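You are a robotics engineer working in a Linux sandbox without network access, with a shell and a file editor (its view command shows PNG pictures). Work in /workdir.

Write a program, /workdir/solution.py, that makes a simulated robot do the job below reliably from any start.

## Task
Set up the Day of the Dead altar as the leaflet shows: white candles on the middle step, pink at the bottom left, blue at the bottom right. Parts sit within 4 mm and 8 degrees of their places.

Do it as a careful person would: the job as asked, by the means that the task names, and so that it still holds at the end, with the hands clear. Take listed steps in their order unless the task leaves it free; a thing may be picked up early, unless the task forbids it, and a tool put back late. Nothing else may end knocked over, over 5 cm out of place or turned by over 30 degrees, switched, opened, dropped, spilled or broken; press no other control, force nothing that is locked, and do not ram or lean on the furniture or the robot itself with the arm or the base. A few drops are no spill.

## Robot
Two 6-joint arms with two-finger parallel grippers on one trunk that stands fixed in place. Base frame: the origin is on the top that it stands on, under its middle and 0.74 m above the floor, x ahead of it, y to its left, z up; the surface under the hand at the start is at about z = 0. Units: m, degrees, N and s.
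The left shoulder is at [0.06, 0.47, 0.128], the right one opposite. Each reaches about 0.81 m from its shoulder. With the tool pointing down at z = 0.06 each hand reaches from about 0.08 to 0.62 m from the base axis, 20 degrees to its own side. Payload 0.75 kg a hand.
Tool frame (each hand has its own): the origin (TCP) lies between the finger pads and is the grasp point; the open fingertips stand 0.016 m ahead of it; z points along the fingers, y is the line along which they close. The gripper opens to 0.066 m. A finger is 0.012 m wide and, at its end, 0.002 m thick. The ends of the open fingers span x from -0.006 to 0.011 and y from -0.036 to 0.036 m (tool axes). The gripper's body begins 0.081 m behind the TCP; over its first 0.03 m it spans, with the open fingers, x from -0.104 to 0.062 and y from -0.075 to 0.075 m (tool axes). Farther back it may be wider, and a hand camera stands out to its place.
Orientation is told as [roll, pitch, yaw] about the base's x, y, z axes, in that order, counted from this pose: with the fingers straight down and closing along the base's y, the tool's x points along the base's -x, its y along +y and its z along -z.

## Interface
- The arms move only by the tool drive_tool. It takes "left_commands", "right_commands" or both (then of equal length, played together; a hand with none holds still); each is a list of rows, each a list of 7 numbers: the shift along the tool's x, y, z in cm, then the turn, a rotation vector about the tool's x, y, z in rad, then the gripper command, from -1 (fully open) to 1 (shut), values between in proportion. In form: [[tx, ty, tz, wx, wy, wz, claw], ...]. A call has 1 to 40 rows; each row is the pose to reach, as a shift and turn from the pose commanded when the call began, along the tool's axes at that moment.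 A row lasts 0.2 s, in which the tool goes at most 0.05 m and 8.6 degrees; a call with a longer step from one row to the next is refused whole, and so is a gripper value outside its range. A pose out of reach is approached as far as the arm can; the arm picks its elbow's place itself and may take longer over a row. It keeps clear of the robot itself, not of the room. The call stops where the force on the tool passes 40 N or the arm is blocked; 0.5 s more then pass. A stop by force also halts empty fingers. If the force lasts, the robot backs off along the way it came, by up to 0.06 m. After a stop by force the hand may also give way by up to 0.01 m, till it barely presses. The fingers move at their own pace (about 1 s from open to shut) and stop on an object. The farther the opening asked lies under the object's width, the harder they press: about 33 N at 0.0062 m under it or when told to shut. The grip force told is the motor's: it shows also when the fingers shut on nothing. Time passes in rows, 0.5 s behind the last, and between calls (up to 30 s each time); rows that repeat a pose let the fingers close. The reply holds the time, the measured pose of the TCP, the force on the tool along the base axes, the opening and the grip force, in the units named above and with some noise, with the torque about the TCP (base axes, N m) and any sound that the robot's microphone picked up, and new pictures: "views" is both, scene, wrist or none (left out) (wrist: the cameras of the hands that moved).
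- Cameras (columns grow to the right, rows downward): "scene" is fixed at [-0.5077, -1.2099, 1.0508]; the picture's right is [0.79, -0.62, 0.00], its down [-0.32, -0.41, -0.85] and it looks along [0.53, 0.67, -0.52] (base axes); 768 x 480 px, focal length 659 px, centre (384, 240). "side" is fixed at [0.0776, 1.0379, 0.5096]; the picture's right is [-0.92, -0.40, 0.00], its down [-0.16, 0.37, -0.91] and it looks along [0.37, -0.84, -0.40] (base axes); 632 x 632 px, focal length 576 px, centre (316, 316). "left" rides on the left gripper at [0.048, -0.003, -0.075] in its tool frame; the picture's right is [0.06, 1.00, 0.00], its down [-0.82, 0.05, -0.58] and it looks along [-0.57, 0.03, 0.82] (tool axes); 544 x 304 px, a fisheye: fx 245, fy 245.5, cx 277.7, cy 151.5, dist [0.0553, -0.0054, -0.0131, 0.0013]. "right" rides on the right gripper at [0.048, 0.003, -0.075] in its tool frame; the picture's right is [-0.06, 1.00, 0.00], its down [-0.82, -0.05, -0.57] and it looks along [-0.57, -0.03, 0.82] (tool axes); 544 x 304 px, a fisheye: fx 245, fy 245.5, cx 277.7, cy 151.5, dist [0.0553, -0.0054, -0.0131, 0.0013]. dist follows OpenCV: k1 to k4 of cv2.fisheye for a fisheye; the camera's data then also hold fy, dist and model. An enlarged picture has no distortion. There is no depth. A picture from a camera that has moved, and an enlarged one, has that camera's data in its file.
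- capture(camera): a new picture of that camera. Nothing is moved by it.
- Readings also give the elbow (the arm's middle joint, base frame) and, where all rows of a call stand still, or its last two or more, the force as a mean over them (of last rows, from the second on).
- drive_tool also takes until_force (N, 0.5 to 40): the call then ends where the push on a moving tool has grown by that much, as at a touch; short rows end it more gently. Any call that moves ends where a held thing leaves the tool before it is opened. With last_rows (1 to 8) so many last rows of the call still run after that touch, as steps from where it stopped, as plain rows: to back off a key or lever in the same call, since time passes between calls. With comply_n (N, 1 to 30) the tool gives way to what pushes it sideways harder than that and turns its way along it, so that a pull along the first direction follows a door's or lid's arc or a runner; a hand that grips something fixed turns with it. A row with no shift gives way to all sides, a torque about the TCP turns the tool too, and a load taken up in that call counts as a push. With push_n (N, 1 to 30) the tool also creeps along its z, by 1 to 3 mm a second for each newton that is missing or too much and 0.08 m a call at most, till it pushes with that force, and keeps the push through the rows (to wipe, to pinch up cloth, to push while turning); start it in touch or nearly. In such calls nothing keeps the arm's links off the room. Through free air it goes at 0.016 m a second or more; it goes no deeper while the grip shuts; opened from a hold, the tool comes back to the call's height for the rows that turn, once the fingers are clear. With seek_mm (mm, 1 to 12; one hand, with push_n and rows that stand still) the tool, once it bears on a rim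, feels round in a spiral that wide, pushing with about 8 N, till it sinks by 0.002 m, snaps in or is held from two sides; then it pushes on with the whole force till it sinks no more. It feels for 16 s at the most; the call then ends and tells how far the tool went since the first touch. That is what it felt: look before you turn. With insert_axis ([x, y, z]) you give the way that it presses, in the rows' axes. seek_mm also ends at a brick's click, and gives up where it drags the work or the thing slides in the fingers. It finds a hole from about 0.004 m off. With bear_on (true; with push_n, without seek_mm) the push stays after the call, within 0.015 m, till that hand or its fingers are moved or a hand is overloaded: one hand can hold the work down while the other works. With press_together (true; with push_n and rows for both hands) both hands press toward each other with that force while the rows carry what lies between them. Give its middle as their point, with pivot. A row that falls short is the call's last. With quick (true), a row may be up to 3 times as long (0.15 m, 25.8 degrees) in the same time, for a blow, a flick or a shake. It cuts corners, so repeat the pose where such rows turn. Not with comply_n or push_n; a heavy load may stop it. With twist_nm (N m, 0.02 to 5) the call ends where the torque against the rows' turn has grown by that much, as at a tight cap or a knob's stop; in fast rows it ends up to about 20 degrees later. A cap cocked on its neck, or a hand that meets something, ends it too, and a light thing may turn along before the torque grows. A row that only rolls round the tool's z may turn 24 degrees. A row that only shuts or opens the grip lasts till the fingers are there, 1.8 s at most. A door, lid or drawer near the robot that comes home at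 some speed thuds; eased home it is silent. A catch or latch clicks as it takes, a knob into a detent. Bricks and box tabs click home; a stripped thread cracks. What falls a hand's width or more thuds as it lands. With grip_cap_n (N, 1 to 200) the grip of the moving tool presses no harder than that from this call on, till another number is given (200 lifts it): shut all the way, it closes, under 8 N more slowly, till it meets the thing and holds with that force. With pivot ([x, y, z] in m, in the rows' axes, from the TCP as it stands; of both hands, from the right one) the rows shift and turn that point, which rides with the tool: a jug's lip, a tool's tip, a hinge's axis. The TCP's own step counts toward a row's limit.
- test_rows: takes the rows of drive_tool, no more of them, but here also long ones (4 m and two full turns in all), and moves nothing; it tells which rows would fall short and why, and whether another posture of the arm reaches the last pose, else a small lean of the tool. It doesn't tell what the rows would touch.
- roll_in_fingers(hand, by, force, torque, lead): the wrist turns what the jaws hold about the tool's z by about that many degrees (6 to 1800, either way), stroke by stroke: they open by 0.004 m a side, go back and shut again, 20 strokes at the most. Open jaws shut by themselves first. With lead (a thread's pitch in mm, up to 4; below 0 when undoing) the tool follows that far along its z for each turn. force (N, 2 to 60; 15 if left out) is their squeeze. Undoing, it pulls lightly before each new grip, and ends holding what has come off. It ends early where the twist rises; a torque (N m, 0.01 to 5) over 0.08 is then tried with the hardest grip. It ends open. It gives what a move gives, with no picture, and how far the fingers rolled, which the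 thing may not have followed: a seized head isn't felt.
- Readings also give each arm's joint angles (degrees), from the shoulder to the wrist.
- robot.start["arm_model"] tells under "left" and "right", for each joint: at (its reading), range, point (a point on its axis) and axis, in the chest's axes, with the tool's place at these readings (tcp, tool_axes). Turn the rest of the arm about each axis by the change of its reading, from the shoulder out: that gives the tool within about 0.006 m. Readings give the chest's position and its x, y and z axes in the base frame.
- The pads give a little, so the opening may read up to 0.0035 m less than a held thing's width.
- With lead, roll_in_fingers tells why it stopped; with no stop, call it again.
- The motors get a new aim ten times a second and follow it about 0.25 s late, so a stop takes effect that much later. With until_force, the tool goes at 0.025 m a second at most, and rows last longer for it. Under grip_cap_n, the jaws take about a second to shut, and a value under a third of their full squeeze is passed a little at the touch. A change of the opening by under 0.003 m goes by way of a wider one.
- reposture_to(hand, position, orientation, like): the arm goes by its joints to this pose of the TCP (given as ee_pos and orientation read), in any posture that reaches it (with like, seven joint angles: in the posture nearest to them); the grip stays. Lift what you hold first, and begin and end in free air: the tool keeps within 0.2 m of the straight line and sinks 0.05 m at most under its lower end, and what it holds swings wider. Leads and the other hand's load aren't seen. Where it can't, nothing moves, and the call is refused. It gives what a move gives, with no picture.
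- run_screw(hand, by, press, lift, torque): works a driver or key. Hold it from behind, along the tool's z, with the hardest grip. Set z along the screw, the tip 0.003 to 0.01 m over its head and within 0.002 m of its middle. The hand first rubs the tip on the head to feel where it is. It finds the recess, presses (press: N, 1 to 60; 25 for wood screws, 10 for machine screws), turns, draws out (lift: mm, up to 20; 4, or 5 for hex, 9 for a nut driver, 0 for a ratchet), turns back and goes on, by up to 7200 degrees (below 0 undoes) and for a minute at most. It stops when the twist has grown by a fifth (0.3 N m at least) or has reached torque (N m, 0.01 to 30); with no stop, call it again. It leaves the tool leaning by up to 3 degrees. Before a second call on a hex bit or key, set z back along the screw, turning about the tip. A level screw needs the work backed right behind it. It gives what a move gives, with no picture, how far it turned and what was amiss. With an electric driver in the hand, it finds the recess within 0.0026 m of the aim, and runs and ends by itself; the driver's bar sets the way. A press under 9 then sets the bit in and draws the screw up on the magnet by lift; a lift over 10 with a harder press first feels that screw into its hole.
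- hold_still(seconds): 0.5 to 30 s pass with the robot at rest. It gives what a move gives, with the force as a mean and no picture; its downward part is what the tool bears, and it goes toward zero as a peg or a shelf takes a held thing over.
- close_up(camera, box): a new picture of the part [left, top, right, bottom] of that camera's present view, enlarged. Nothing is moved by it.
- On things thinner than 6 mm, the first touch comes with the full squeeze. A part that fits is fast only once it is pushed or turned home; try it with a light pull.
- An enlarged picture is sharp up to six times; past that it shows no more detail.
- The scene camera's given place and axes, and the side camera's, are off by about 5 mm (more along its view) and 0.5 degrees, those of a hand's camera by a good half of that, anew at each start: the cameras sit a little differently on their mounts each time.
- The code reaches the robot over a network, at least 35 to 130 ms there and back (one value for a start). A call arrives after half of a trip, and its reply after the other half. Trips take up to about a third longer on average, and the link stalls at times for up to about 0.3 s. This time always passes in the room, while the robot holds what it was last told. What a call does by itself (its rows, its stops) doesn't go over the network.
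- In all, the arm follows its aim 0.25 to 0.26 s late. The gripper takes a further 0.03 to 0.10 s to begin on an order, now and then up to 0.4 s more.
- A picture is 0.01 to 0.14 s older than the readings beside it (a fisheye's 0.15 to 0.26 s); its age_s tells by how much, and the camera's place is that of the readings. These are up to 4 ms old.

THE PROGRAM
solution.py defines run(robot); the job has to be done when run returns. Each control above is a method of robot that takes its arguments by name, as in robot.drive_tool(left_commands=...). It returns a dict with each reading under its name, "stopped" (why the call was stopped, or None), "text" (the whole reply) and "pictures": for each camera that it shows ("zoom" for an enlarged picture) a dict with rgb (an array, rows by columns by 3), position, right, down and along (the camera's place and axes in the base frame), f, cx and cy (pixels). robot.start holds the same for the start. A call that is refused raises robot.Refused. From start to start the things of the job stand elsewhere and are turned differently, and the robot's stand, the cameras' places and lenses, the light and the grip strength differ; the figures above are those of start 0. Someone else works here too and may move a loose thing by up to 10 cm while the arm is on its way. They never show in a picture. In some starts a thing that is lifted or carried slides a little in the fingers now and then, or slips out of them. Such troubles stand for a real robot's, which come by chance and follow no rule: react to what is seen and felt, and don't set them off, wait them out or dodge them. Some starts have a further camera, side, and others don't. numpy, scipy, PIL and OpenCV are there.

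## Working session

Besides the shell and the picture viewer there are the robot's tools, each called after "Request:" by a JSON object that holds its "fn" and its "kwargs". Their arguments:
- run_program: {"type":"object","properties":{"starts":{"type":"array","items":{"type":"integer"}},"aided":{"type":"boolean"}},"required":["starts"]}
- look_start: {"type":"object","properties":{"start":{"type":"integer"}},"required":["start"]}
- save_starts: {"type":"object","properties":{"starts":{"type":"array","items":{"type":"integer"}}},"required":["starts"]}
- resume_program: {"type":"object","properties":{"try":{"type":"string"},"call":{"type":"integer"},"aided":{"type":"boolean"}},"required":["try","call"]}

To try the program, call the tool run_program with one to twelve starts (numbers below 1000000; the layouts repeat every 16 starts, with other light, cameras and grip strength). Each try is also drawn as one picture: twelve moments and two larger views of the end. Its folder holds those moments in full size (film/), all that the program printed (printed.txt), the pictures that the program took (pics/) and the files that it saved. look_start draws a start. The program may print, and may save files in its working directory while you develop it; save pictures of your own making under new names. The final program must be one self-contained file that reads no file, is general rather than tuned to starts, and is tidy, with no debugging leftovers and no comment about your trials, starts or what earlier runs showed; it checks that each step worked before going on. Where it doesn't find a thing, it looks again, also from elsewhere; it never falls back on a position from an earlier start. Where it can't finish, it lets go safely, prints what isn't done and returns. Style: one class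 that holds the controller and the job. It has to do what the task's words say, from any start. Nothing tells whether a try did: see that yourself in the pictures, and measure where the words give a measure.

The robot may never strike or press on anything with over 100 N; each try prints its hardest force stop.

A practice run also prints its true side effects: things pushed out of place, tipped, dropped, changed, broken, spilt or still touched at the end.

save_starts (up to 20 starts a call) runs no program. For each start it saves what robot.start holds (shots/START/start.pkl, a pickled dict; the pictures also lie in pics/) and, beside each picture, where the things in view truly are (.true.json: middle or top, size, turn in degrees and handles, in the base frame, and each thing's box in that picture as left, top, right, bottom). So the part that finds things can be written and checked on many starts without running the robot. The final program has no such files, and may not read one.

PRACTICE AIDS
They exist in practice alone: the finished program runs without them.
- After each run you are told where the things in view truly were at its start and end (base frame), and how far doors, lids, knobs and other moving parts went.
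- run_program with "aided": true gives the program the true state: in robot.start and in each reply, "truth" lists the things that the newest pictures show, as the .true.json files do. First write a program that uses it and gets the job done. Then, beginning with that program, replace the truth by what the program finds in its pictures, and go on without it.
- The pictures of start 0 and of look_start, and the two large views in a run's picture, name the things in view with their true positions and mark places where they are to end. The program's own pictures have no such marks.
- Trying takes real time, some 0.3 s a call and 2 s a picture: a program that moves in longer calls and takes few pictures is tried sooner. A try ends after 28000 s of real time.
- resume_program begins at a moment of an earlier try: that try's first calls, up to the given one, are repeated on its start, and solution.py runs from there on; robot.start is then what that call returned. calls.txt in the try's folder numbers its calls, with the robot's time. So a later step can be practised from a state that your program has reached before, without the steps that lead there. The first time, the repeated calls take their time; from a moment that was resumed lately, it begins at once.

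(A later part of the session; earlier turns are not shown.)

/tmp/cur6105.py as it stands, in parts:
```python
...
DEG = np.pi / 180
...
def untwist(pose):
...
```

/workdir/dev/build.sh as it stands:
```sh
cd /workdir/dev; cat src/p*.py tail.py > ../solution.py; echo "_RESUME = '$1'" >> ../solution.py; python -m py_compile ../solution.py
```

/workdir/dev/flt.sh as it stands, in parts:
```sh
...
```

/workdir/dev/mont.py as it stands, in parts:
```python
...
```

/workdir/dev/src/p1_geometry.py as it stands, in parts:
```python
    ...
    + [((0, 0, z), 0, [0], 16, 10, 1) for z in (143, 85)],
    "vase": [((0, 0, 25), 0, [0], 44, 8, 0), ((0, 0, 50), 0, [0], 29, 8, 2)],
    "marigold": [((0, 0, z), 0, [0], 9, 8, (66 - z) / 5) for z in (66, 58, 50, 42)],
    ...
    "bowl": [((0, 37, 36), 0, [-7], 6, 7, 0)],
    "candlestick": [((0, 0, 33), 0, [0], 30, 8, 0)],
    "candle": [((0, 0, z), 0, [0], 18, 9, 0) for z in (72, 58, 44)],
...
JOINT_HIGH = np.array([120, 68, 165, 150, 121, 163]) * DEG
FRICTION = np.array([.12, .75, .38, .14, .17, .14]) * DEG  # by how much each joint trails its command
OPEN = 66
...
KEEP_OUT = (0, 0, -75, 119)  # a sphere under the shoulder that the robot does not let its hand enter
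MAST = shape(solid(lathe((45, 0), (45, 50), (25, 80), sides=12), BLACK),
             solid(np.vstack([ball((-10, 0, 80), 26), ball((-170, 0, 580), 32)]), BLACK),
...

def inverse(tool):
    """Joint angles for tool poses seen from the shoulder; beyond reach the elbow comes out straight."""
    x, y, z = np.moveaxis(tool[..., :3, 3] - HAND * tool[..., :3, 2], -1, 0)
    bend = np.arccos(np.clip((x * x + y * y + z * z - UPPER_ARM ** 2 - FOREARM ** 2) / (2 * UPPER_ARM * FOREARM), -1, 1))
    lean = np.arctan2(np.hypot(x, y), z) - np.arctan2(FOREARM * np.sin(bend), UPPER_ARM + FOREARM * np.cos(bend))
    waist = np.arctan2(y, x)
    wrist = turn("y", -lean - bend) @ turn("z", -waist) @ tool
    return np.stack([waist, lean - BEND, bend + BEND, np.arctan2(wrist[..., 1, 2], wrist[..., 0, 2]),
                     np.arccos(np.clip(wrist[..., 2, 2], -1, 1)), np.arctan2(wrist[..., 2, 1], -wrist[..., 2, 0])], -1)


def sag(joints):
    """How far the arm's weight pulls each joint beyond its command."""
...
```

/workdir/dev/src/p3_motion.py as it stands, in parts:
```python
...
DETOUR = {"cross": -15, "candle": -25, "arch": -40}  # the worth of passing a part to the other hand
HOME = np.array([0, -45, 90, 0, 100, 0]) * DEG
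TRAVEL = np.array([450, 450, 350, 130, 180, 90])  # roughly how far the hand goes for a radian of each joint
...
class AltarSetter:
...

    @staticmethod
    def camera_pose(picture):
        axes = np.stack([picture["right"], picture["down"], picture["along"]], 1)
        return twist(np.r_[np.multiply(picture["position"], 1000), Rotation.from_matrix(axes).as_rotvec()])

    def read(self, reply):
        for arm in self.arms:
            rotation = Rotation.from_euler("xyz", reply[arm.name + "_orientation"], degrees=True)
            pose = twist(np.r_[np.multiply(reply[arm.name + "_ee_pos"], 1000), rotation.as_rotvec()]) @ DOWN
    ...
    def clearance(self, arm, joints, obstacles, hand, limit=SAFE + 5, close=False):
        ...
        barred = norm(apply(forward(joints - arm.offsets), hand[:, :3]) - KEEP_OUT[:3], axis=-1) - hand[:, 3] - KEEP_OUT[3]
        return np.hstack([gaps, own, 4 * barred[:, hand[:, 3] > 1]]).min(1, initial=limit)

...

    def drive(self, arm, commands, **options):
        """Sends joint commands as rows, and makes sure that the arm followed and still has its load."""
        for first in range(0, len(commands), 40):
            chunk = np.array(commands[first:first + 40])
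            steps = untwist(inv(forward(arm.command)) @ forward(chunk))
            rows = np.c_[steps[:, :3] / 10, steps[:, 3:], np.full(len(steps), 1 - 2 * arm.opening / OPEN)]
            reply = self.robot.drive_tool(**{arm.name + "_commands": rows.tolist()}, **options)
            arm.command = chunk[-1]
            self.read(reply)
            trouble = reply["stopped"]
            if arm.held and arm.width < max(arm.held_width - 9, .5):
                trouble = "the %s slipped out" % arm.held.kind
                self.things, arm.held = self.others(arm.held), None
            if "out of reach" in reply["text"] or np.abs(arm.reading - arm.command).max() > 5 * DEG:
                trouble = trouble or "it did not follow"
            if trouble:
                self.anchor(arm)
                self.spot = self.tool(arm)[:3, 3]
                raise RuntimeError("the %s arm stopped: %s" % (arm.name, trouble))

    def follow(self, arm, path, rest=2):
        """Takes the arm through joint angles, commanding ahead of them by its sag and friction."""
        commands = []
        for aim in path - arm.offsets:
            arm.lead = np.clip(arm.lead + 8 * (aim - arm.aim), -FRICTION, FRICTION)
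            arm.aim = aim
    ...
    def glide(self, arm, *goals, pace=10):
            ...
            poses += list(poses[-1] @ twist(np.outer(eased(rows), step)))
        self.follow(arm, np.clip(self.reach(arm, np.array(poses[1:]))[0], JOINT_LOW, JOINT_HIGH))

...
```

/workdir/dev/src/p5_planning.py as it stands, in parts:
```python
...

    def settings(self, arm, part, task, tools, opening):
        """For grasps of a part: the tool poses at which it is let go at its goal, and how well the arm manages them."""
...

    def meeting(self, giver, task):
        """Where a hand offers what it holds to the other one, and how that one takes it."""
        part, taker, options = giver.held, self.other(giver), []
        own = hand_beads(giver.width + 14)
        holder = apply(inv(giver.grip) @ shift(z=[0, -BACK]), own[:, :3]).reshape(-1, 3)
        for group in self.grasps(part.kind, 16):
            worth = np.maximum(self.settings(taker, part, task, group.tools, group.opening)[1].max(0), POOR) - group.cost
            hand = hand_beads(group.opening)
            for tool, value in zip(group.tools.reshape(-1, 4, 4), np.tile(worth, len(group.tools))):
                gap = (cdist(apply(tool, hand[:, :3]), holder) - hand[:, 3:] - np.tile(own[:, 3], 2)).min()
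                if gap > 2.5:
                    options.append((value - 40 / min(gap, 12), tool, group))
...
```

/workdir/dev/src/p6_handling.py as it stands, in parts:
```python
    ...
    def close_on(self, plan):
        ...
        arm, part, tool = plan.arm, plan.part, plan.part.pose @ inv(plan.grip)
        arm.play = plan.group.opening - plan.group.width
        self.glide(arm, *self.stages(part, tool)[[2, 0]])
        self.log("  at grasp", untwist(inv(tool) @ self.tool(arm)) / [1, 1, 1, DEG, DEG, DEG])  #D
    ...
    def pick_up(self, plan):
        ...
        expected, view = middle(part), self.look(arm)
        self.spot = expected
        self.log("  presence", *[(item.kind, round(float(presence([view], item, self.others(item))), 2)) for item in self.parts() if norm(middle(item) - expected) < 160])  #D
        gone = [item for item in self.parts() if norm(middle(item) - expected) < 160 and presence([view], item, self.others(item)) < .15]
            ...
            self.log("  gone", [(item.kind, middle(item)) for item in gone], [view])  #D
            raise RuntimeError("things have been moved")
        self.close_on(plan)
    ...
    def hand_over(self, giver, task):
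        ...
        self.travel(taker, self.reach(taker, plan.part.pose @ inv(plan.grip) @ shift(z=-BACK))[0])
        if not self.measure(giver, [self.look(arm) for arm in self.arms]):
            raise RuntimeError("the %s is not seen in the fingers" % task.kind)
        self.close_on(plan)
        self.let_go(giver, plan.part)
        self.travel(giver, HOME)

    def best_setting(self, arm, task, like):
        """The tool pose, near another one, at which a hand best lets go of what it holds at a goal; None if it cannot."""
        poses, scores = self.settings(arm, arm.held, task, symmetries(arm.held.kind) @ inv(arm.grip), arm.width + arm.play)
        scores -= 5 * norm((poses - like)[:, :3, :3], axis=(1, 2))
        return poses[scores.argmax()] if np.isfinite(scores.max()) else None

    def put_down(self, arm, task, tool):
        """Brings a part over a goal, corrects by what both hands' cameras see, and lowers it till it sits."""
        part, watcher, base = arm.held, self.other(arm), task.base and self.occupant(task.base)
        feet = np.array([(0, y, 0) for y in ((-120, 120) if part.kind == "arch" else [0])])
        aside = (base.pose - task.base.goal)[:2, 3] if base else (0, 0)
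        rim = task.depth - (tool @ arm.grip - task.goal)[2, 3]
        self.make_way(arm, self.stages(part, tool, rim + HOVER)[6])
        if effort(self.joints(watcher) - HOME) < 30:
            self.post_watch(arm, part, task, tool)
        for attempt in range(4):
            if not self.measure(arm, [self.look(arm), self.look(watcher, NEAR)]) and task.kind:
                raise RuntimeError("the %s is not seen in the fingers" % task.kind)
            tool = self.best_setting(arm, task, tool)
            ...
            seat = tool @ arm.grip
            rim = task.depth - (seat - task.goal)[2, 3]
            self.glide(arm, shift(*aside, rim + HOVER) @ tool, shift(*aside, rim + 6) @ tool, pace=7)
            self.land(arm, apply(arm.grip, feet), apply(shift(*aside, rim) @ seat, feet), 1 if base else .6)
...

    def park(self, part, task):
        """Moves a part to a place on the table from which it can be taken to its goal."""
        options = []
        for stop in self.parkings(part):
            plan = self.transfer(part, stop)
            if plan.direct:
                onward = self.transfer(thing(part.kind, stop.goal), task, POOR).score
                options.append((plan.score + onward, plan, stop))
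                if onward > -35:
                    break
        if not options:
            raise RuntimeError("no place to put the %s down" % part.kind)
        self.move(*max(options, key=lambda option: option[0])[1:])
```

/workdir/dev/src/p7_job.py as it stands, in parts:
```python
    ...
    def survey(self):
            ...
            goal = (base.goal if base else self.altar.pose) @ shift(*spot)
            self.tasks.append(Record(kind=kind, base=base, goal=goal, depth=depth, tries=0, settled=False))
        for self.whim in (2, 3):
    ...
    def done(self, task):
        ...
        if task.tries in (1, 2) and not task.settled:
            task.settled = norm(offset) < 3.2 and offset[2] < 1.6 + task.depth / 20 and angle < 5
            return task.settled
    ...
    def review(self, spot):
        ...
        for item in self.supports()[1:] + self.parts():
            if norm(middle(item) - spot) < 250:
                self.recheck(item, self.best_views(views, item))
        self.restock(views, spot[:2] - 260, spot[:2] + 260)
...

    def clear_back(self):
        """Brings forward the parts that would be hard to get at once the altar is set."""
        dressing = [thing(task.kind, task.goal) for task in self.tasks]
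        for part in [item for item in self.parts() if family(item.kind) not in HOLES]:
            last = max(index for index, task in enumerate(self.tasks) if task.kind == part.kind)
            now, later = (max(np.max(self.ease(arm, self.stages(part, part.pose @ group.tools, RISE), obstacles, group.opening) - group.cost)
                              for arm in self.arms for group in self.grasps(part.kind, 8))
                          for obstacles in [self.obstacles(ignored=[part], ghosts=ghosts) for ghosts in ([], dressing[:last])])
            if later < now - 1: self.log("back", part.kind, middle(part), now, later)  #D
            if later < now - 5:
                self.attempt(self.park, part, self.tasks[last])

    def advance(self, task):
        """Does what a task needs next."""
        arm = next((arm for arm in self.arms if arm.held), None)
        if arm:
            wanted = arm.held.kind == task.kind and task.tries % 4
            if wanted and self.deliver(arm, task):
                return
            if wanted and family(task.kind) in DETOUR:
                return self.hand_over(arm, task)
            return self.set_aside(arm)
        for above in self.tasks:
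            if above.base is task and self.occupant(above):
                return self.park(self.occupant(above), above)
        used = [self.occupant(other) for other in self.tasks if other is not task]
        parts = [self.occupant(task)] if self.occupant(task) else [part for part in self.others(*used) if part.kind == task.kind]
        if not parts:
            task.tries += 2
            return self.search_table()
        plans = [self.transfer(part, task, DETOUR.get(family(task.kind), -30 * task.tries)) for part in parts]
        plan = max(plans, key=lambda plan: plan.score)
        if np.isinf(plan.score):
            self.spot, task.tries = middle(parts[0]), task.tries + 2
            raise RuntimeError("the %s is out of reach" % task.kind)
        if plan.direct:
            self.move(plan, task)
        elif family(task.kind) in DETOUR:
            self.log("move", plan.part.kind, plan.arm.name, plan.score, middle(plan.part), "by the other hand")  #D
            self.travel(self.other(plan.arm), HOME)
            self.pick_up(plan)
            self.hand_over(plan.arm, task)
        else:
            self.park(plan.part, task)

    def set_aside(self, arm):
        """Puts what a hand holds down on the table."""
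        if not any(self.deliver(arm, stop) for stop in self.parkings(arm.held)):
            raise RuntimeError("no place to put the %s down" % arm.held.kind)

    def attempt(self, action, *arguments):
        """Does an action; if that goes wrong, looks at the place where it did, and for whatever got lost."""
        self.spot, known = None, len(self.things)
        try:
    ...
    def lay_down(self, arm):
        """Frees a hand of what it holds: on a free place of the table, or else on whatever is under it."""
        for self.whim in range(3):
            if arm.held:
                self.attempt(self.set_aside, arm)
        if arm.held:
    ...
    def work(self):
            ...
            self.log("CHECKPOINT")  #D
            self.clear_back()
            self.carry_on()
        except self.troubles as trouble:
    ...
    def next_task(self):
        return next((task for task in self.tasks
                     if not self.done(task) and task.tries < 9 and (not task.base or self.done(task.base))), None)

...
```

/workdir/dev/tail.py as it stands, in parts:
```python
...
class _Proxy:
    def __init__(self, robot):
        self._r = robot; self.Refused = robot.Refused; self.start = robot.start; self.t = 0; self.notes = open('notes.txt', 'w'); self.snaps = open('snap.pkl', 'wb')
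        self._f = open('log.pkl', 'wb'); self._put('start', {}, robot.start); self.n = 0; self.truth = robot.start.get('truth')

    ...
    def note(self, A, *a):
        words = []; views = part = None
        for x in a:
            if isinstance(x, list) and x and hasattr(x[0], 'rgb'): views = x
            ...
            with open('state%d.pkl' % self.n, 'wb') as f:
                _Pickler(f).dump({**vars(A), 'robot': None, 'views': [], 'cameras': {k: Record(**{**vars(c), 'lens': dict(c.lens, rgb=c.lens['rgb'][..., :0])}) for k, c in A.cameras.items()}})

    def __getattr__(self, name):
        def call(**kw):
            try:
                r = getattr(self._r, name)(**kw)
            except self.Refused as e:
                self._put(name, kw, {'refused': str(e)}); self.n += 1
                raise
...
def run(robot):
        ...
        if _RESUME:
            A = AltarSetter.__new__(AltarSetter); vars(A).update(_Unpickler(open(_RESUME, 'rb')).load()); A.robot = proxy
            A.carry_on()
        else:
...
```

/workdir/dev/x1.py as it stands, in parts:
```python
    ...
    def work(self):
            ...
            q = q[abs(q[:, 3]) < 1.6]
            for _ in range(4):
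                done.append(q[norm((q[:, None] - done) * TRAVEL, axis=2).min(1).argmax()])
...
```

View /tmp/a.png

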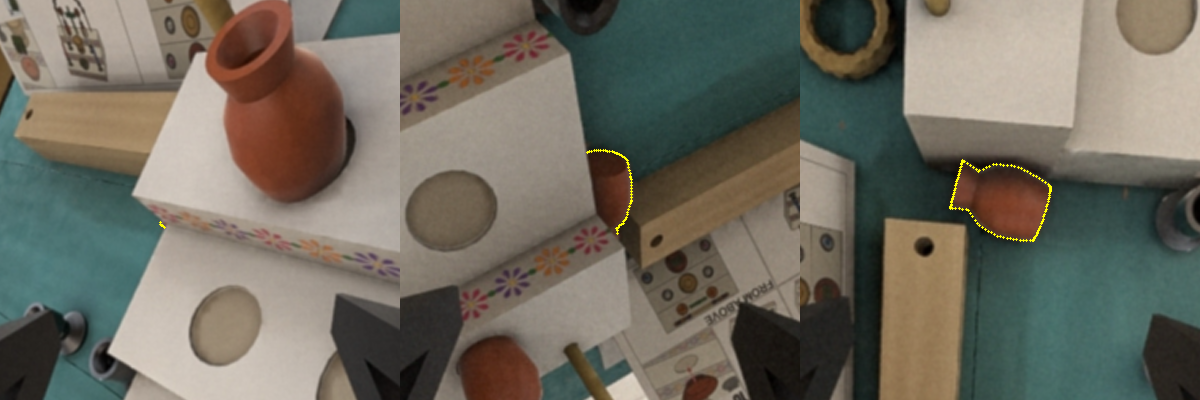

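```bash
cd /workdir/dev; F='register|land|credit|presence|seek|recheck|CHECKP'; echo 36; grep -v -E "$F" ../runs/016_start36/notes.txt | awk '($1>=55 && $1<=125)||($1>=210&&$1<=217)' | cut -c1-170 | head -44; grep -E 'arch$' ../runs/016_start36/notes.txt | grep -v credit| cut -c1-150; python tr.py 016_36 | grep -i arch;  echo 37; grep -E "placed.*(vase|marigold)" ../runs/016_start37/notes.txt | cut -c1-120 | head -6; echo 35;  grep -v -E "$F" ../runs/016_start35/notes.txt | grep -B3 TROUBLE | cut -c1-170; grep -E 'cross$' ../runs/016_start35/notes.txt | cut -c1-150
```

```text
36
58 131 back tamal [561.53 135.49  11.45] -37.81 -56.18
58 131 move tamal left -48.35 [561.53 135.49  11.45] to [120.  180.   -0.2] tilt 17.96 open 54
61 164   before grasp 0.81 [ 1.9   0.39 -1.18] [ 1.18 -1.22 -0.75] [0.68 0.77 0.81 0.78] tamal
62 168   at grasp [-0.12 -0.25 -0.55  0.12 -0.15  0.09]
63 170   width 36.80 46
65 176 TROUBLE RuntimeError('the fingers missed the tamal') 
76 218 move arch left -15.84 [518.57 438.65 115.41] to [491.3  116.46  58.  ] tilt 35.53 open 27
79 232   before grasp 0.81 [-0.3   0.43  0.03] [0.38 0.15 0.09] [0.81] arch
80 236   at grasp [ 2.23 -1.13  2.05  0.26  0.01  0.06]
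81 238   width 8.00 11
85 249   measure 0.80 [ 0.21  0.04 -0.73 -0.75 -0.32  0.28] [0.8]
95 262   dipped -8.91 [-0.99  0.99 28.96  0.04  1.01 25.21]
96 265   lowered [ 0.32 -0.15 -1.55  0.36 -0.15 -1.91]
100 270   placed 0.81 [-2.49  0.52 -1.25] [ 0.13 -1.69  0.01] [0.7  0.81 0.8  0.81] arch
100 270 move cross right -21.80 [ 494.75 -208.51   83.52] by the other hand
103 280   before grasp 0.87 [-0.89 -0.06 -0.4 ] [-0.17  0.67  0.34] [0.87] cross
104 284   at grasp [-0.32  0.05 -0.14 -0.02  0.14 -0.18]
105 286   width 10.90 12
111 304   measure 0.88 [ 0.92  0.62  6.92 -1.16 -2.49 -0.74] [0.57 0.88]
112 308   at grasp [-0.59  0.77  1.52 -0.05 -0.26 -0.27]
113 310   width 15.00 16
116 321 deliver cross left [461.3  116.62  58.  ]
121 337   measure 0.68 [-0.43 -0.33 -0.72 -0.68 -1.34  0.15] [0.68 0.73 0.69 0.69]
212 554   before grasp 0.94 [-0.05 -0.14  0.05] [-0.44 -0.01  0.21] [0.94] marigold
213 558   at grasp [-1.63  1.15  4.73  0.15 -0.24  0.01]
214 560   width 19.20 9
216 565 TROUBLE RuntimeError('the fingers missed the marigold') 
79 232   before grasp 0.81 [-0.3   0.43  0.03] [0.38 0.15 0.09] [0.81] arch
100 270   placed 0.81 [-2.49  0.52 -1.25] [ 0.13 -1.69  0.01] [0.7  0.81 0.8  0.81] arch
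239 650   recheck 0.74 [ 0.17 -0.03  0.15] [-0.26  0.18 -0.02] [0.74 0.74 0.74 0.73] arch
468 1207   recheck 0.74 [-0.22 -0.27 -0.13] [0.01 0.06 0.02] [0.74 0.74 0.74 0.74] arch
476 1241   recheck 0.70 [-0.15 -0.08  0.21] [-0.01 -0.14 -0.02] [0.7 0.7 0.7 0.7] arch
484 1264   recheck 0.71 [ 0.17 -0.2  -0.19] [0.2  0.12 0.07] [0.71 0.7  0.7  0.7 ] arch
493 1301   recheck 0.67 [ 0.1   0.11 -0.01] [-0.14 -0.2  -0.07] [0.67 0.67 0.67 0.67] arch
37
130 352   placed 0.90 [ 1.67  0.03 -0.11] [ 0.14  0.19 -0.24] [0.9] vase
150 406   placed 0.84 [-0.03 -0.2   0.12] [-2.19  3.07 -0.01] [0.84] vase
166 451   placed 0.63 [ 0.34 -0.37 -1.55] [-0.36  0.25  0.05] [0.63 0.65 0.64 0.64] marigold
183 495   placed 0.62 [3.43 3.03 0.85] [-5.25  2.91  0.34] [0.28 0.62 0.57 0.63] marigold
203 544   placed 0.79 [4.25 2.64 1.98] [-3.57  3.38  0.69] [0.35 0.79 0.75 0.81] marigold
222 584   placed 0.84 [4.42 2.2  2.08] [-2.27  2.75  0.69] [0.51 0.84 0.84 0.79] marigold
35
154 414   width 25.50 29
155 418    route left 90 5 [20.77 19.23]
159 434   measure 0.67 [  2.54  -3.6    8.04  -5.13 -20.21   3.09] [0.1  0.2  0.67 0.68]
159 434 TROUBLE RuntimeError('the vase has turned in the fingers') 
--
257 712   at grasp [ 0.13 -0.17  1.34 -0.38  0.11 -0.05]
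258 714   width 6.70 9
262 725   measure 0.81 [-0.13 -0.08 -4.7  -0.22  0.26  0.37] [0.51 0.81 0.8  0.82]
262 725 TROUBLE RuntimeError('the marigold has turned in the fingers') 
104 270   before grasp 0.86 [-1.08 -0.06  0.03] [-0.31  1.03 -0.45] [0.86] cross
104 270    credit 0.86 cross
132 345   placed 0.92 [-0.22 -0.16 -0.87] [-0.02  0.03 -1.28] [0.92] cross
132 345    credit 0.92 cross
168 466   recheck 0.22 [0.25 0.37 0.36] [ 0.01 -0.06  0.5 ] [0.22 0.26 0.26 0.23] cross
168 466    credit 0.22 cross
550 1424   recheck 0.85 [-0.24  0.18  0.05] [-0.1  -0.05  0.49] [0.85] cross
550 1424    credit 0.85 cross
```

```bash
cd /workdir/dev; cat > pl.py <<'E'
import glob,re,sys,numpy as np
np.set_printoptions(precision=2,suppress=True,linewidth=200)
D={}
for f in sum([glob.glob(f'/workdir/runs/{r}_*/notes.txt') for r in sys.argv[1:]],[]):
    for l in open(f):
        m=re.search(r'placed (\S+) \[(.*?)\] \[(.*?)\] \[.*?\] (.*)',l)
        if m: D.setdefault(m[4],[]).append([float(m[1])]+list(map(float,m[2].split()))+list(map(float,m[3].split())))
for k,v in D.items():
    v=np.array(v); q=lambda x:np.percentile(x,[50,80,90,96,100])
    print('%-12s %3d xy'%(k,len(v)),q(np.hypot(v[:,1],v[:,2])),'z',q(v[:,3]),'tilt',q(np.hypot(v[:,4],v[:,5])))
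E
python pl.py 014 016
```

```text
cross         15 xy [0.45 0.69 0.77 1.02 1.31] z [-0.53  0.03  0.31  1.06  1.87] tilt [0.1  0.16 0.22 0.3  0.36]
vase          29 xy [1.03 1.68 1.74 1.75 1.82] z [-0.01  0.11  0.15  0.44  1.62] tilt [0.49 0.85 1.53 3.51 4.73]
marigold      41 xy [1.68 4.47 5.   5.95 8.2 ] z [0.47 0.72 1.17 2.08 2.71] tilt [0.64 3.43 4.95 6.66 8.14]
candlestick   55 xy [1.06 1.49 1.69 1.89 2.11] z [0.08 0.5  0.79 1.09 1.24] tilt [1.53 2.58 3.31 3.76 5.38]
white candle  26 xy [0.99 1.29 1.62 1.71 2.12] z [0.58 0.81 0.94 1.   1.11] tilt [0.3  0.71 0.83 1.01 1.2 ]
pink candle   13 xy [1.06 1.31 1.52 1.57 1.6 ] z [0.54 0.92 1.07 1.23 1.37] tilt [0.22 0.72 0.93 0.98 0.98]
blue candle   15 xy [0.88 0.94 1.1  1.23 1.31] z [0.71 0.99 1.01 1.08 1.16] tilt [0.68 1.08 1.42 1.69 1.81]
plate         15 xy [1.09 1.44 1.55 1.69 1.81] z [0.09 0.25 0.31 0.35 0.37] tilt [0.35 0.44 0.54 0.77 0.99]
tamal         14 xy [1.61 2.71 2.77 3.01 3.26] z [0.4  0.46 0.49 0.5  0.51] tilt [0.21 0.27 0.28 0.34 0.39]
arch          14 xy [0.36 0.58 0.62 1.55 2.54] z [-1.2  -1.1  -1.02 -0.49  0.07] tilt [0.14 0.24 0.32 0.99 1.69]
ring          17 xy [0.8  1.04 1.29 1.68 2.1 ] z [0.58 1.59 1.63 1.68 1.69] tilt [0.48 0.6  0.98 1.25 1.44]
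bowl          16 xy [1.14 1.45 1.57 1.76 2.01] z [-0.1   0.    0.14  0.17  0.2 ] tilt [1.21 1.84 2.24 2.78 3.04]
```

```bash
cd /workdir/dev; cat ed.py | head -30; python - <<'E'
from dv import *
s=pickle.load(open('/workdir/shots/0/start.pkl','rb'))
m=s['arm_model']['left']; print(type(m), list(m)[:10]); print(str(m)[:300]); 
import re; print(re.findall(r"'range': \[.*?\]+",str(m)))
for S in snaps('016_35'):
    if S['n']==168 and S['part'].kind=='cross':
        A,V,p=revive('016_35',S); print(presence(V,p,A.others(p))); mont([crop(v,p,A.things,400,1.5) for v in V],3,'/tmp/a.png')
for run in ('016_34','016_38','016_42'):
    n=int([l for l in open(lg.path(run)+'/notes.txt') if 'slipped' in l][0].split()[0]); L=lg.load(run,False)
    for i in range(n-3,n):
        nm,kw,r=L[i]; h='left' if 'left_commands' in kw else 'right'; print(run,i,nm,len(kw.get(h+'_commands',[])),r.get('time'),r.get(h+'_ee_pos'),r.get(h+'_width'),r.get('stopped'),r['text'].split('time:')[0][:200],[l for l in r['text'].split('\n') if 'sound' in l])
E
```

```text
import re,glob
def sub(old,new,n=1):
    hit=[f for f in sorted(glob.glob('/workdir/dev/src/p*.py')) if old in open(f).read()]
    assert len(hit)==1,(hit,old); s=open(hit[0]).read(); assert n==0 or s.count(old)==n,(s.count(old),old)
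    open(hit[0],'w').write(s.replace(old,new))
def put(text,name=None):
    """replace the function or method of that name (default: the first def in text) by text"""
    text=text.strip('\n'); name=name or re.search(r'def (\w+)',text).group(1)
    for f in sorted(glob.glob('/workdir/dev/src/p*.py')):
        L=open(f).read().split('\n')
        for i,l in enumerate(L):
            m=re.match(r'( {0,4})def %s\('%name,l)
            if m:
                j=i+1
                while j<len(L) and (not L[j].strip() or L[j].startswith(m.group(1)+' ')): j+=1
                while not L[j-1].strip(): j-=1
                while L[i-1].strip().startswith('@'): i-=1
                if not text: j+=1 if m.group(1) else 2
                open(f,'w').write('\n'.join(L[:i]+(text.split('\n') if text else [])+L[j:])); return
    raise KeyError(name)
<class 'dict'> ['at', 'range', 'point', 'axis', 'slides', 'tcp', 'tool_axes']
{'at': [-0.15, -19.76, 0.0, 93.7, 0.1, 106.81, -0.18], 'range': [[-175.0, 175.0], [-104.0, 70.0], [0.0, 0.0], [2.0, 178.0], [-175.0, 175.0], [-105.0, 126.0], [-175.0, 175.0]], 'point': [[0.06, 0.47, -0.048], [0.06, 0.47, 0.0], [0.06, 0.47, 0.0], [0.0146, 0.4699, 0.3025], [0.2068, 0.4704, 0.3578], [0
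["'range': [[-175.0, 175.0]"]
nan
016_34 203 drive_tool 7 506.7 [0.3587, 0.4537, 0.0334] 0.0432 None  []
016_34 204 drive_tool 17 510.7 [0.3649, 0.4657, 0.0988] 0.0432 None  []
016_34 205 drive_tool 40 513.7 [0.4098, 0.4222, 0.1293] 0.0 stopped in row 7 (left hand): the held thing left the tool; the commanded pose is now the measured one  []
016_38 217 drive_tool 7 560.7 [0.343, 0.3568, 0.0262] 0.0429 None  []
016_38 218 drive_tool 17 564.7 [0.3445, 0.3731, 0.0909] 0.0429 None  []
016_38 219 drive_tool 40 568.4 [0.3829, 0.3372, 0.1532] 0.0 stopped in row 14 (left hand): the held thing left the tool; the commanded pose is now the measured one  []
016_42 418 drive_tool 15 968.5 [0.3502, 0.3484, 0.0203] 0.05 None  []
016_42 419 drive_tool 7 970.5 [0.3504, 0.3474, 0.0199] 0.0324 None  []
016_42 420 drive_tool 17 973.3 [0.3503, 0.3457, 0.0715] 0.0151 stopped in row 12 (left hand): the held thing left the tool; the commanded pose is now the measured one  []
```

View /tmp/a.png

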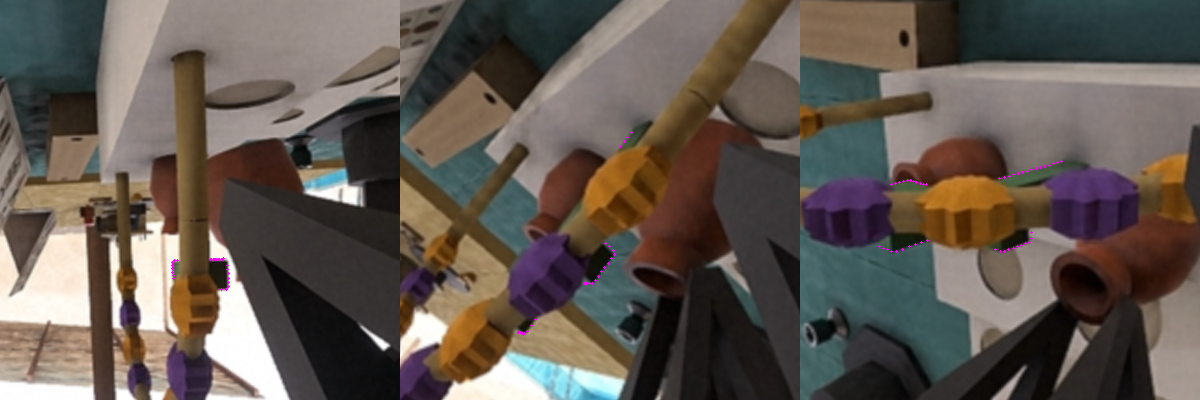

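```bash
cd /workdir/dev; cp -r src src_016; python - <<'E'
from ed import *
sub("HOME = np.array([0, -45, 90, 0, 100, 0]) * DEG","HOME = np.array([0, -38, 88, 0, 100, 0]) * DEG")
put('''
def inverse(tool):
    """Joint angles for tool poses seen from the shoulder; beyond reach the elbow comes out just past its limit."""
    x, y, z = np.moveaxis(tool[..., :3, 3] - HAND * tool[..., :3, 2], -1, 0)
    bend = np.arccos(np.clip((x * x + y * y + z * z - UPPER_ARM ** 2 - FOREARM ** 2) / (2 * UPPER_ARM * FOREARM), -1, 1))
    bend = np.maximum(bend, JOINT_LOW[2] - RESERVE - BEND)
    lean = np.arctan2(np.hypot(x, y), z) - np.arctan2(FOREARM * np.sin(bend), UPPER_ARM + FOREARM * np.cos(bend))
    waist = np.arctan2(y, x)
    wrist = turn("y", -lean - bend) @ turn("z", -waist) @ tool
    return np.stack([waist, lean - BEND, bend + BEND, np.arctan2(wrist[..., 1, 2], wrist[..., 0, 2]),
                     np.arccos(np.clip(wrist[..., 2, 2], -1, 1)), np.arctan2(wrist[..., 2, 1], -wrist[..., 2, 0])], -1)
''')
sub("FRICTION = np.array([.12","RESERVE = 2 * DEG  # how far a joint may go past these limits, which hold for planning\nFRICTION = np.array([.12")
sub("np.array(poses[1:]))[0], JOINT_LOW, JOINT_HIGH))","np.array(poses[1:]))[0], JOINT_LOW - RESERVE, JOINT_HIGH + RESERVE))")
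sub("""        return np.hstack([gaps, own, 4 * barred[:, hand[:, 3] > 1]]).min(1, initial=limit)""",
"""        off_axis = norm(fore[:, -1:, :2] - arm.base[:2, 3], axis=-1) - HUB
        return np.hstack([gaps, own, off_axis, 4 * barred[:, hand[:, 3] > 1]]).min(1, initial=limit)""")
sub("MAST = shape(","HUB = 40  # how near the wrist may come to the waist's axis, where the tool's pose no longer decides the posture\nMAST = shape(")
put('''
    def drive(self, arm, commands, **options):
        """Sends joint commands as rows, and makes sure that the arm followed and still has its load."""
        for first in range(0, len(commands), 40):
            chunk = np.array(commands[first:first + 40])
            steps = untwist(inv(forward(arm.command)) @ forward(chunk))
            rows = np.c_[steps[:, :3] / 10, steps[:, 3:], np.full(len(steps), 1 - 2 * arm.opening / OPEN)]
            try:
                reply = self.robot.drive_tool(**{arm.name + "_commands": rows.tolist()}, **options)
            except self.robot.Refused:
                self.anchor(arm)
                raise
            arm.command = chunk[-1]
            self.read(reply)
            trouble, lag = reply["stopped"], untwist(inv(forward(arm.command)) @ forward(arm.reading))
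            if arm.held and arm.width < max(arm.held_width - 9, .5):
                trouble = "the %s slipped out" % arm.held.kind
                self.things, arm.held = self.others(arm.held), None
            if "out of reach" in reply["text"] or norm(lag[:3]) > 45 or norm(lag[3:]) > 7 * DEG:
                trouble = trouble or "it did not follow"
            if trouble:
                self.anchor(arm)
                self.spot = self.tool(arm)[:3, 3]
                raise RuntimeError("the %s arm stopped: %s" % (arm.name, trouble))
''')
sub("""        arm.play = plan.group.opening - plan.group.width
""","""        if not self.reach(arm, self.stages(part, tool))[1].all():
            raise RuntimeError("the %s is not as it seemed" % part.kind)
        arm.play, arm.slack, self.spot = plan.group.opening - plan.group.width, 10, middle(part)
""")
sub("""        self.spot = expected
""","")
sub("""            raise RuntimeError("things have been moved")""","""            self.spot = expected
            raise RuntimeError("things have been moved")""")
sub("""        if not self.measure(giver, [self.look(arm) for arm in self.arms]):
            raise RuntimeError("the %s is not seen in the fingers" % task.kind)
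""","""        if not self.measure(giver, [self.look(arm) for arm in self.arms]):
            raise RuntimeError("the %s is not seen in the fingers" % task.kind)
        if self.hand_gap(giver, inv(plan.grip), plan.group.opening) < 1:
            raise RuntimeError("the %s has slid in the fingers" % task.kind)
""")
sub('''    def meeting(self, giver, task):''','''    @staticmethod
    def hand_gap(giver, tool, opening):
        """The room between a hand that holds a part, and then lets go, and another one at a pose in the part's frame."""
        own, hand = hand_beads(giver.width + 14), hand_beads(opening)
        holder = apply(inv(giver.grip) @ shift(z=[0, -BACK]), own[:, :3]).reshape(-1, 3)
        return (cdist(apply(tool, hand[:, :3]), holder) - hand[:, 3:] - np.tile(own[:, 3], 2)).min()

    def meeting(self, giver, task):''')
sub("""        own = hand_beads(giver.width + 14)
        holder = apply(inv(giver.grip) @ shift(z=[0, -BACK]), own[:, :3]).reshape(-1, 3)
        for group in""","""        for group in""")
sub("""            hand = hand_beads(group.opening)
            for tool, value""","""            for tool, value""")
sub("""                gap = (cdist(apply(tool, hand[:, :3]), holder) - hand[:, 3:] - np.tile(own[:, 3], 2)).min()
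                if gap > 2.5""","""                gap = self.hand_gap(giver, tool, group.opening)
                if gap > 2.5""")
put('''
    def best_setting(self, arm, task, like):
        """The tool pose, near another one, at which a hand best lets go of what it holds at a goal; None if it cannot.

        If need be the part is let go leaning, and a little early, as far as the goal's slack allows.
        """
        form, pivots = arm.held.shape, shift(*task.goal[:3, 3]) @ turn("z", around(9))
        for lean in task.slack * np.array([0, .15, .4, 1]):
            seats = (pivots @ turn("x", lean * DEG) @ inv(pivots) @ task.goal)[:9 if lean else 1]
            lift = apply(task.goal, form.corners)[:, 2].min() - apply(seats, form.corners)[..., 2].min(1)
            seats = inv(task.goal) @ shift(z=lift + min(.6 * lean, 8)) @ seats
            tools = (seats[:, None] @ symmetries(arm.held.kind) @ inv(arm.grip)).reshape(-1, 4, 4)
            poses, scores = self.settings(arm, arm.held, task, tools, min(arm.width + arm.play, OPEN))
            if np.isfinite(scores.max()):
                if lean: self.log("   lean", lean)  #D
                return poses[(scores - 5 * norm((poses - like)[:, :3, :3], axis=(1, 2))).argmax()]
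        return None
''')
sub("""        rim = task.depth - (tool @ arm.grip - task.goal)[2, 3]
""","""        rim = max(task.depth - (tool @ arm.grip - task.goal)[2, 3], 1)
""")
sub("""            rim = task.depth - (seat - task.goal)[2, 3]
""","""            rim = max(task.depth - (seat - task.goal)[2, 3], 1)
""")
put('''
    def parkings(self, part, rest, slack=20):
        """Goals for a part that rests in some way on free places of the table, those in front of the altar first."""
        places = np.insert(area((60, -420), (420, 460), 20).reshape(-1, 2), 2, 10, 1)
        room = np.minimum(self.obstacles(ignored=[part]).query(places)[0] - part.shape.radius, 60)
        worth = self.random.normal(6 * room - norm(places - self.altar.pose[:3, 3], axis=1), 40 * self.whim)
        covered = ground(self.others(part) + self.stand()[1:], places[:, :2]) > 0
        worth[(room < 10) | covered | ~self.on_table(places, 110)] = -np.inf
        yaws = around(1 if part.kind in ROUND and abs(rest[2, 2]) > .99 else 4)
        for _ in range(8):
            place = places[worth.argmax()]
            for yaw in yaws if np.isfinite(worth.max()) else ():
                yield Record(kind=None, goal=shift(*place[:2]) @ turn("z", yaw) @ rest, depth=3, slack=slack, base=None)
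            worth[norm(places - place, axis=1) < 110] = -np.inf
''')
put('''
    def park(self, part, task):
        """Moves a part to a place on the table from which it can be taken to its goal. Tells whether there is one."""
        options = []
        for stop in self.parkings(part, rests(part.kind)[0]):
            plan = self.transfer(part, stop)
            if plan.direct:
                onward = self.transfer(thing(part.kind, stop.goal), task, POOR).score
                options.append((plan.score + onward, plan, stop))
                if onward > -35:
                    break
        if options:
            self.move(*max(options, key=lambda option: option[0])[1:])
        return bool(options)
''')
sub("depth=depth, tries=0, settled=False))","depth=depth, slack=5 if depth < 10 else 1.5,\n                                     tries=0, settled=False))")
put('''
    def clear_back(self):
        """Brings forward the parts that would be hard to get at once the altar is set."""
        dressing = [thing(task.kind, task.goal) for task in self.tasks]
        for part in [item for item in self.parts() if family(item.kind) not in HOLES]:
            last = max(index for index, task in enumerate(self.tasks) if task.kind == part.kind)
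            if self.access(part, dressing[:last]) < self.access(part, []) - 5 and any(part is item for item in self.parts()):
                self.log("back", part.kind, middle(part))  #D
                self.attempt(self.park, part, self.tasks[last])
                for arm in self.arms:
                    self.lay_down(arm)
''')
sub('''    def settings(self, arm''','''    def access(self, part, ghosts):
        """How well a hand can take hold of a part if further things stand about."""
        obstacles = self.obstacles(ignored=[part], ghosts=ghosts)
        return max(self.ease(arm, self.stages(part, part.pose @ group.tools, RISE), obstacles, group.opening).max() - group.cost
                   for arm in self.arms for group in self.grasps(part.kind, 8))

    def settings(self, arm''')
sub("""            self.clear_back()
""","""            for self.whim in range(3):
                self.clear_back()
""")
put('''
    def advance(self, task):
        """Does what a task needs next."""
        arm = next((arm for arm in self.arms if arm.held), None)
        if arm:
            wanted = arm.held.kind == task.kind and task.tries % 5
            if wanted and self.deliver(arm, task):
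                return
            if wanted and (family(task.kind) in DETOUR or arm.slack == 30):
                return self.hand_over(arm, task)
            return self.set_aside(arm)
        for above in self.tasks:
            if above.base is task and self.occupant(above):
                return self.park(self.occupant(above), above)
        if task.base and self.occupant(task) and task.tries % 3 == 0 and self.park(self.occupant(task), task):
            return self.advance(task.base)
        used = [self.occupant(other) for other in self.tasks if other is not task]
        parts = [self.occupant(task)] if self.occupant(task) else [part for part in self.others(*used) if part.kind == task.kind]
        if not parts:
            task.tries += 3
            return self.search_table()
        plans = [self.transfer(part, task, DETOUR.get(family(task.kind), -30 * task.tries)) for part in parts]
        plan = max(plans, key=lambda plan: plan.score)
        if np.isinf(plan.score):
            self.spot, task.tries = middle(parts[0]), task.tries + 3
            raise RuntimeError("the %s is out of reach" % task.kind)
        if plan.direct:
            self.move(plan, task)
        elif family(task.kind) in DETOUR or not self.park(plan.part, task):
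            self.log("move", plan.part.kind, plan.arm.name, plan.score, middle(plan.part), "by the other hand")  #D
            self.travel(self.other(plan.arm), HOME)
            self.pick_up(plan)
            self.hand_over(plan.arm, task)
''')
put('''
    def set_aside(self, arm):
        """Puts what a hand holds down on the table; each time that this fails, the part may be let go more askew."""
        slack, arm.slack = arm.slack, min(3 * arm.slack, 90)
        ways = rests(arm.held.kind)[:None if slack > 10 else 1]
        if not any(self.deliver(arm, stop) for rest in ways for stop in self.parkings(arm.held, rest, slack)):
            raise RuntimeError("no place to put the %s down" % arm.held.kind)
''')
sub("""        for self.whim in range(3):
            if arm.held:
                self.attempt(self.set_aside, arm)""","""        for _ in range(4):
            if arm.held:
                self.attempt(self.set_aside, arm)""")
sub("task.tries < 9","task.tries < 13")
sub("""            if norm(middle(item) - spot) < 250:
""","""            if norm(middle(item) - spot) < 250 and np.isfinite(presence(views, item, self.others(item))):
""")
sub("""offset[2] < 1.6 + task.depth / 20 and angle < 5""","""offset[2] < 1.6 + task.depth / 20 and angle < (2.5 if part.kind == "vase" else 5)""")
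sub('''((0, 0, 50), 0, [0], 29, 8, 2)],''','''((0, 0, 50), 0, [0], 29, 8, 2), ((0, 0, 29), 0, [90], 58, 4, 25)],''')
sub('''    "candlestick": [((0, 0, 33), 0, [0], 30, 8, 0)],''','''    "candlestick": [((0, 0, 33), 0, [0], 30, 8, 0), ((0, 0, 2), 0, [0], 42, 6, 20), ((0, 0, 22), 0, [90], 44, 4, 25)],''')
E
python - <<'E'
from dv import *
A=state('016_38',238)
for t in A.tasks: t.slack=5
p=[t for t in A.named('vase') if t.pose[2,2]<.5][0]; task=A.tasks[3]
t=time.time(); pl=A.transfer(p,task,-60); print(pl.score,pl.direct,time.time()-t)
if np.isinf(pl.score):
    g=A.grasps('vase',8)[2]; explain(A,A.arms[0],p,p.pose@g.tools,g.opening,RISE)
else: print(pl.group.width)
A=state('016_38',339)
for t in A.tasks: t.slack=5
t=time.time(); print(A.best_setting(A.arms[0],A.tasks[6],np.zeros((4,4))),time.time()-t)
E
```

```text
Traceback (most recent call last):
  File "<stdin>", line 2, in <module>
  File "/workdir/dev/dv.py", line 114, in state
    A=AltarSetter(Record(Refused=KeyError,start=pickle.load(open('/workdir/shots/0/start.pkl','rb')))); vars(A).update(_U(open(st,'rb')).load()); A.robot=Record(note=lambda A,*a:print(*a)); return A
                                                                                                                       ~~~~~~~~~~~~~~~~~~~~~~^^
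AttributeError: Can't get attribute 'Refused' on <module '__main__' from '<stdin>'>
```

```bash
cd /workdir/dev; echo "Refused=KeyError" >> dv.py; python - <<'E'
s=open('tail.py').read()
s=s.replace("'robot': None, 'views': [],","'robot': None, 'troubles': (RuntimeError, LookupError, ValueError), 'views': [],").replace("A.robot = proxy\n","A.robot = proxy; A.troubles += (robot.Refused,)\n")
open('tail.py','w').write(s)
E
cat > /tmp/q.py <<'E'
from dv import *
A=state('016_38',238)
for t in A.tasks: t.slack=5
p=[t for t in A.named('vase') if t.pose[2,2]<.5][0]; task=A.tasks[3]
t=time.time(); pl=A.transfer(p,task,-60); print(pl.score,pl.direct,time.time()-t)
if np.isinf(pl.score):
    g=A.grasps('vase',8)[2]; print(g.tools.shape); explain(A,A.arms[0],p,p.pose@g.tools,g.opening,RISE)
else: print(pl.group.width)
A=state('016_38',339)
for t in A.tasks: t.slack=5
t=time.time(); print(A.best_setting(A.arms[0],A.tasks[6],np.zeros((4,4))),time.time()-t)
E
python - < /tmp/q.py
```

```text
-94.6725008223315 False 0.8201999664306641
58
   lean 2.0
[[  0.    -1.     0.   300.32]
 [ -0.98  -0.     0.22 119.6 ]
 [ -0.22  -0.    -0.98  81.08]
 [  0.     0.     0.     1.  ]] 0.2639353275299072
```

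```bash
cd /workdir/dev; python - <<'E'
s=open('tail.py').read()
s=s.replace("""        words = []; views = part = None
""","""        words = []; views = part = None; self.A = A
        if a[0] == '  width':
            self.fuse = self.rng.integers(10, 45) if self.rng.random() < _DROPS and not any(arm.held for arm in A.arms) else 1e9
        if a[0] == '  measure': self.fuse = 1e9
""")
s=s.replace("self.n = 0; self.truth","self.fuse = 1e9; self.rng = np.random.default_rng(int(robot.start['pictures']['scene']['rgb'].sum())); self.n = 0; self.truth")
s=s.replace("""            try:
                r = getattr(self._r, name)(**kw)
""","""            cut = False
            if name == 'drive_tool' and self.fuse < 1e3:
                for arm in self.A.arms:
                    rows = kw.get(arm.name + '_commands')
                    if arm.held and rows:
                        if self.fuse < len(rows):
                            rows = rows[:min(self.fuse + 1, 32)]; cut = True; print(self.n, 'INJECT', arm.held.kind, file=self.notes)
                            kw[arm.name + '_commands'] = rows + [rows[-1][:6] + [-1]] * 4 + [rows[-1]] * 4; self.fuse = 1e9
                        self.fuse -= len(rows)
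            try:
                r = getattr(self._r, name)(**kw)
                if cut: r['stopped'] = 'the held thing left the tool'
""")
open('tail.py','w').write(s)
s=open('build.sh').read().replace('''echo "_RESUME = '$1'"''','''echo "_RESUME = '$1'; _DROPS = ${DROPS:-0}"'''); open('build.sh','w').write(s)
E
cat all.sh; sed -n 1,200p dry.py | head -70
```

```text
cd /workdir/dev
(for s in 16 17 18 19 20 21 22 23; do timeout 100 python dry.py $s; done > /tmp/d1.txt 2>&1) &
for s in 24 25 26 27 28 29 30 31; do timeout 100 python dry.py $s; done > /tmp/d2.txt 2>&1; wait; sh flt.sh
# kinematic dry run: python dry.py layouts...
import dv
from dv import *
def setup(s,verbose=True):
    A=world(s); A.floor=0; A.views=[]; A.rows=0; A.pics=0
    class Refused(Exception): pass
    def note(A,*a):
        if verbose and a[0].split()[0] in('move','deliver','TROUBLE','UNDONE','back','route'): print('%4.0f %5.0f'%(time.process_time(),A.rows*.2),*['%.1f'%x if isinstance(x,float) else np.round(x) if isinstance(x,np.ndarray) else x for x in a],flush=True)
    A.robot=Record(Refused=Refused,note=note)
    for arm in A.arms: arm.reading=arm.aim=HOME-arm.offsets; arm.lead=np.zeros(6); arm.command=arm.aim; arm.width=66; arm.held=None; arm.opening=66; arm.play=16
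    def sync():
        for a in A.arms:
            if a.held: a.held.pose=A.tool(a)@a.grip
    def drive(arm,commands,**o):
        c=np.vstack([arm.command,commands]); st=untwist(inv(forward(c[:-1]))@forward(c[1:]))
        if norm(st[:,:3],axis=1).max()>50 or norm(st[:,3:],axis=1).max()>8.6*DEG: print('LONG ROW',norm(st[:,:3],axis=1).max(),norm(st[:,3:],axis=1).max()/DEG)
        A.rows+=len(commands)+3; arm.command=commands[-1]; arm.reading=arm.aim; arm.width=arm.opening or arm.want; sync()
    A.drive=drive
    co=A.close_on
    def close_on(plan): plan.arm.want=plan.group.width-1; co(plan); plan.arm.fresh=plan.part.pose[2,3]<10
    A.close_on=close_on
    def look(*a,**k): A.pics+=1; return Record(pose=A.tool(a[0])@a[0].mount)
    A.look=look; A.best_views=lambda v,i:v
    def land(arm,points,places,tol): A.glide(arm,shift(z=-9)@A.tool(arm)); A.rows+=15
    A.land=land
    def loc(views,item,others,spread,pivot,far=1):
        item.info=0
        for arm in A.arms:
            if arm.held is item and arm.fresh and item.kind=='marigold' and os.environ.get('TURN'): arm.fresh=False; item.pose=pivot@shift(-2.5,0,-5)@turn('y',12*DEG)@inv(pivot)@item.pose
        return 1.
    dv.locate=loc; dv.presence=lambda *a:1
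    for kind, base, spot, depth in LEAFLET:
        base = base and A.tasks[base]
        A.tasks.append(Record(kind=kind, base=base, goal=(base.goal if base else A.altar.pose) @ shift(*spot), depth=depth, tries=0, settled=False))
    return A
if __name__=='__main__':
    for s in sys.argv[1:]:
        print('=====',s); A=setup(int(s)); A.clear_back(); A.carry_on()
```

```bash
cd /workdir/dev; sed -i 's/depth=depth, tries=0/depth=depth, slack=5 if depth<10 else 1.5, tries=0/' dry.py; (timeout 150 python dry.py 16 > /tmp/d1.txt 2>&1 &) ; timeout 150 python dry.py 24 > /tmp/d2.txt 2>&1; sleep 5; grep -h -E 'TROUBLE|UNDONE|Error|LONG|back' /tmp/d1.txt /tmp/d2.txt | cut -c1-200; sh build.sh; tail -1 ../solution.py
```

```text
  38   900 UNDONE []
  47   909 UNDONE []
_RESUME = ''; _DROPS = 0
```

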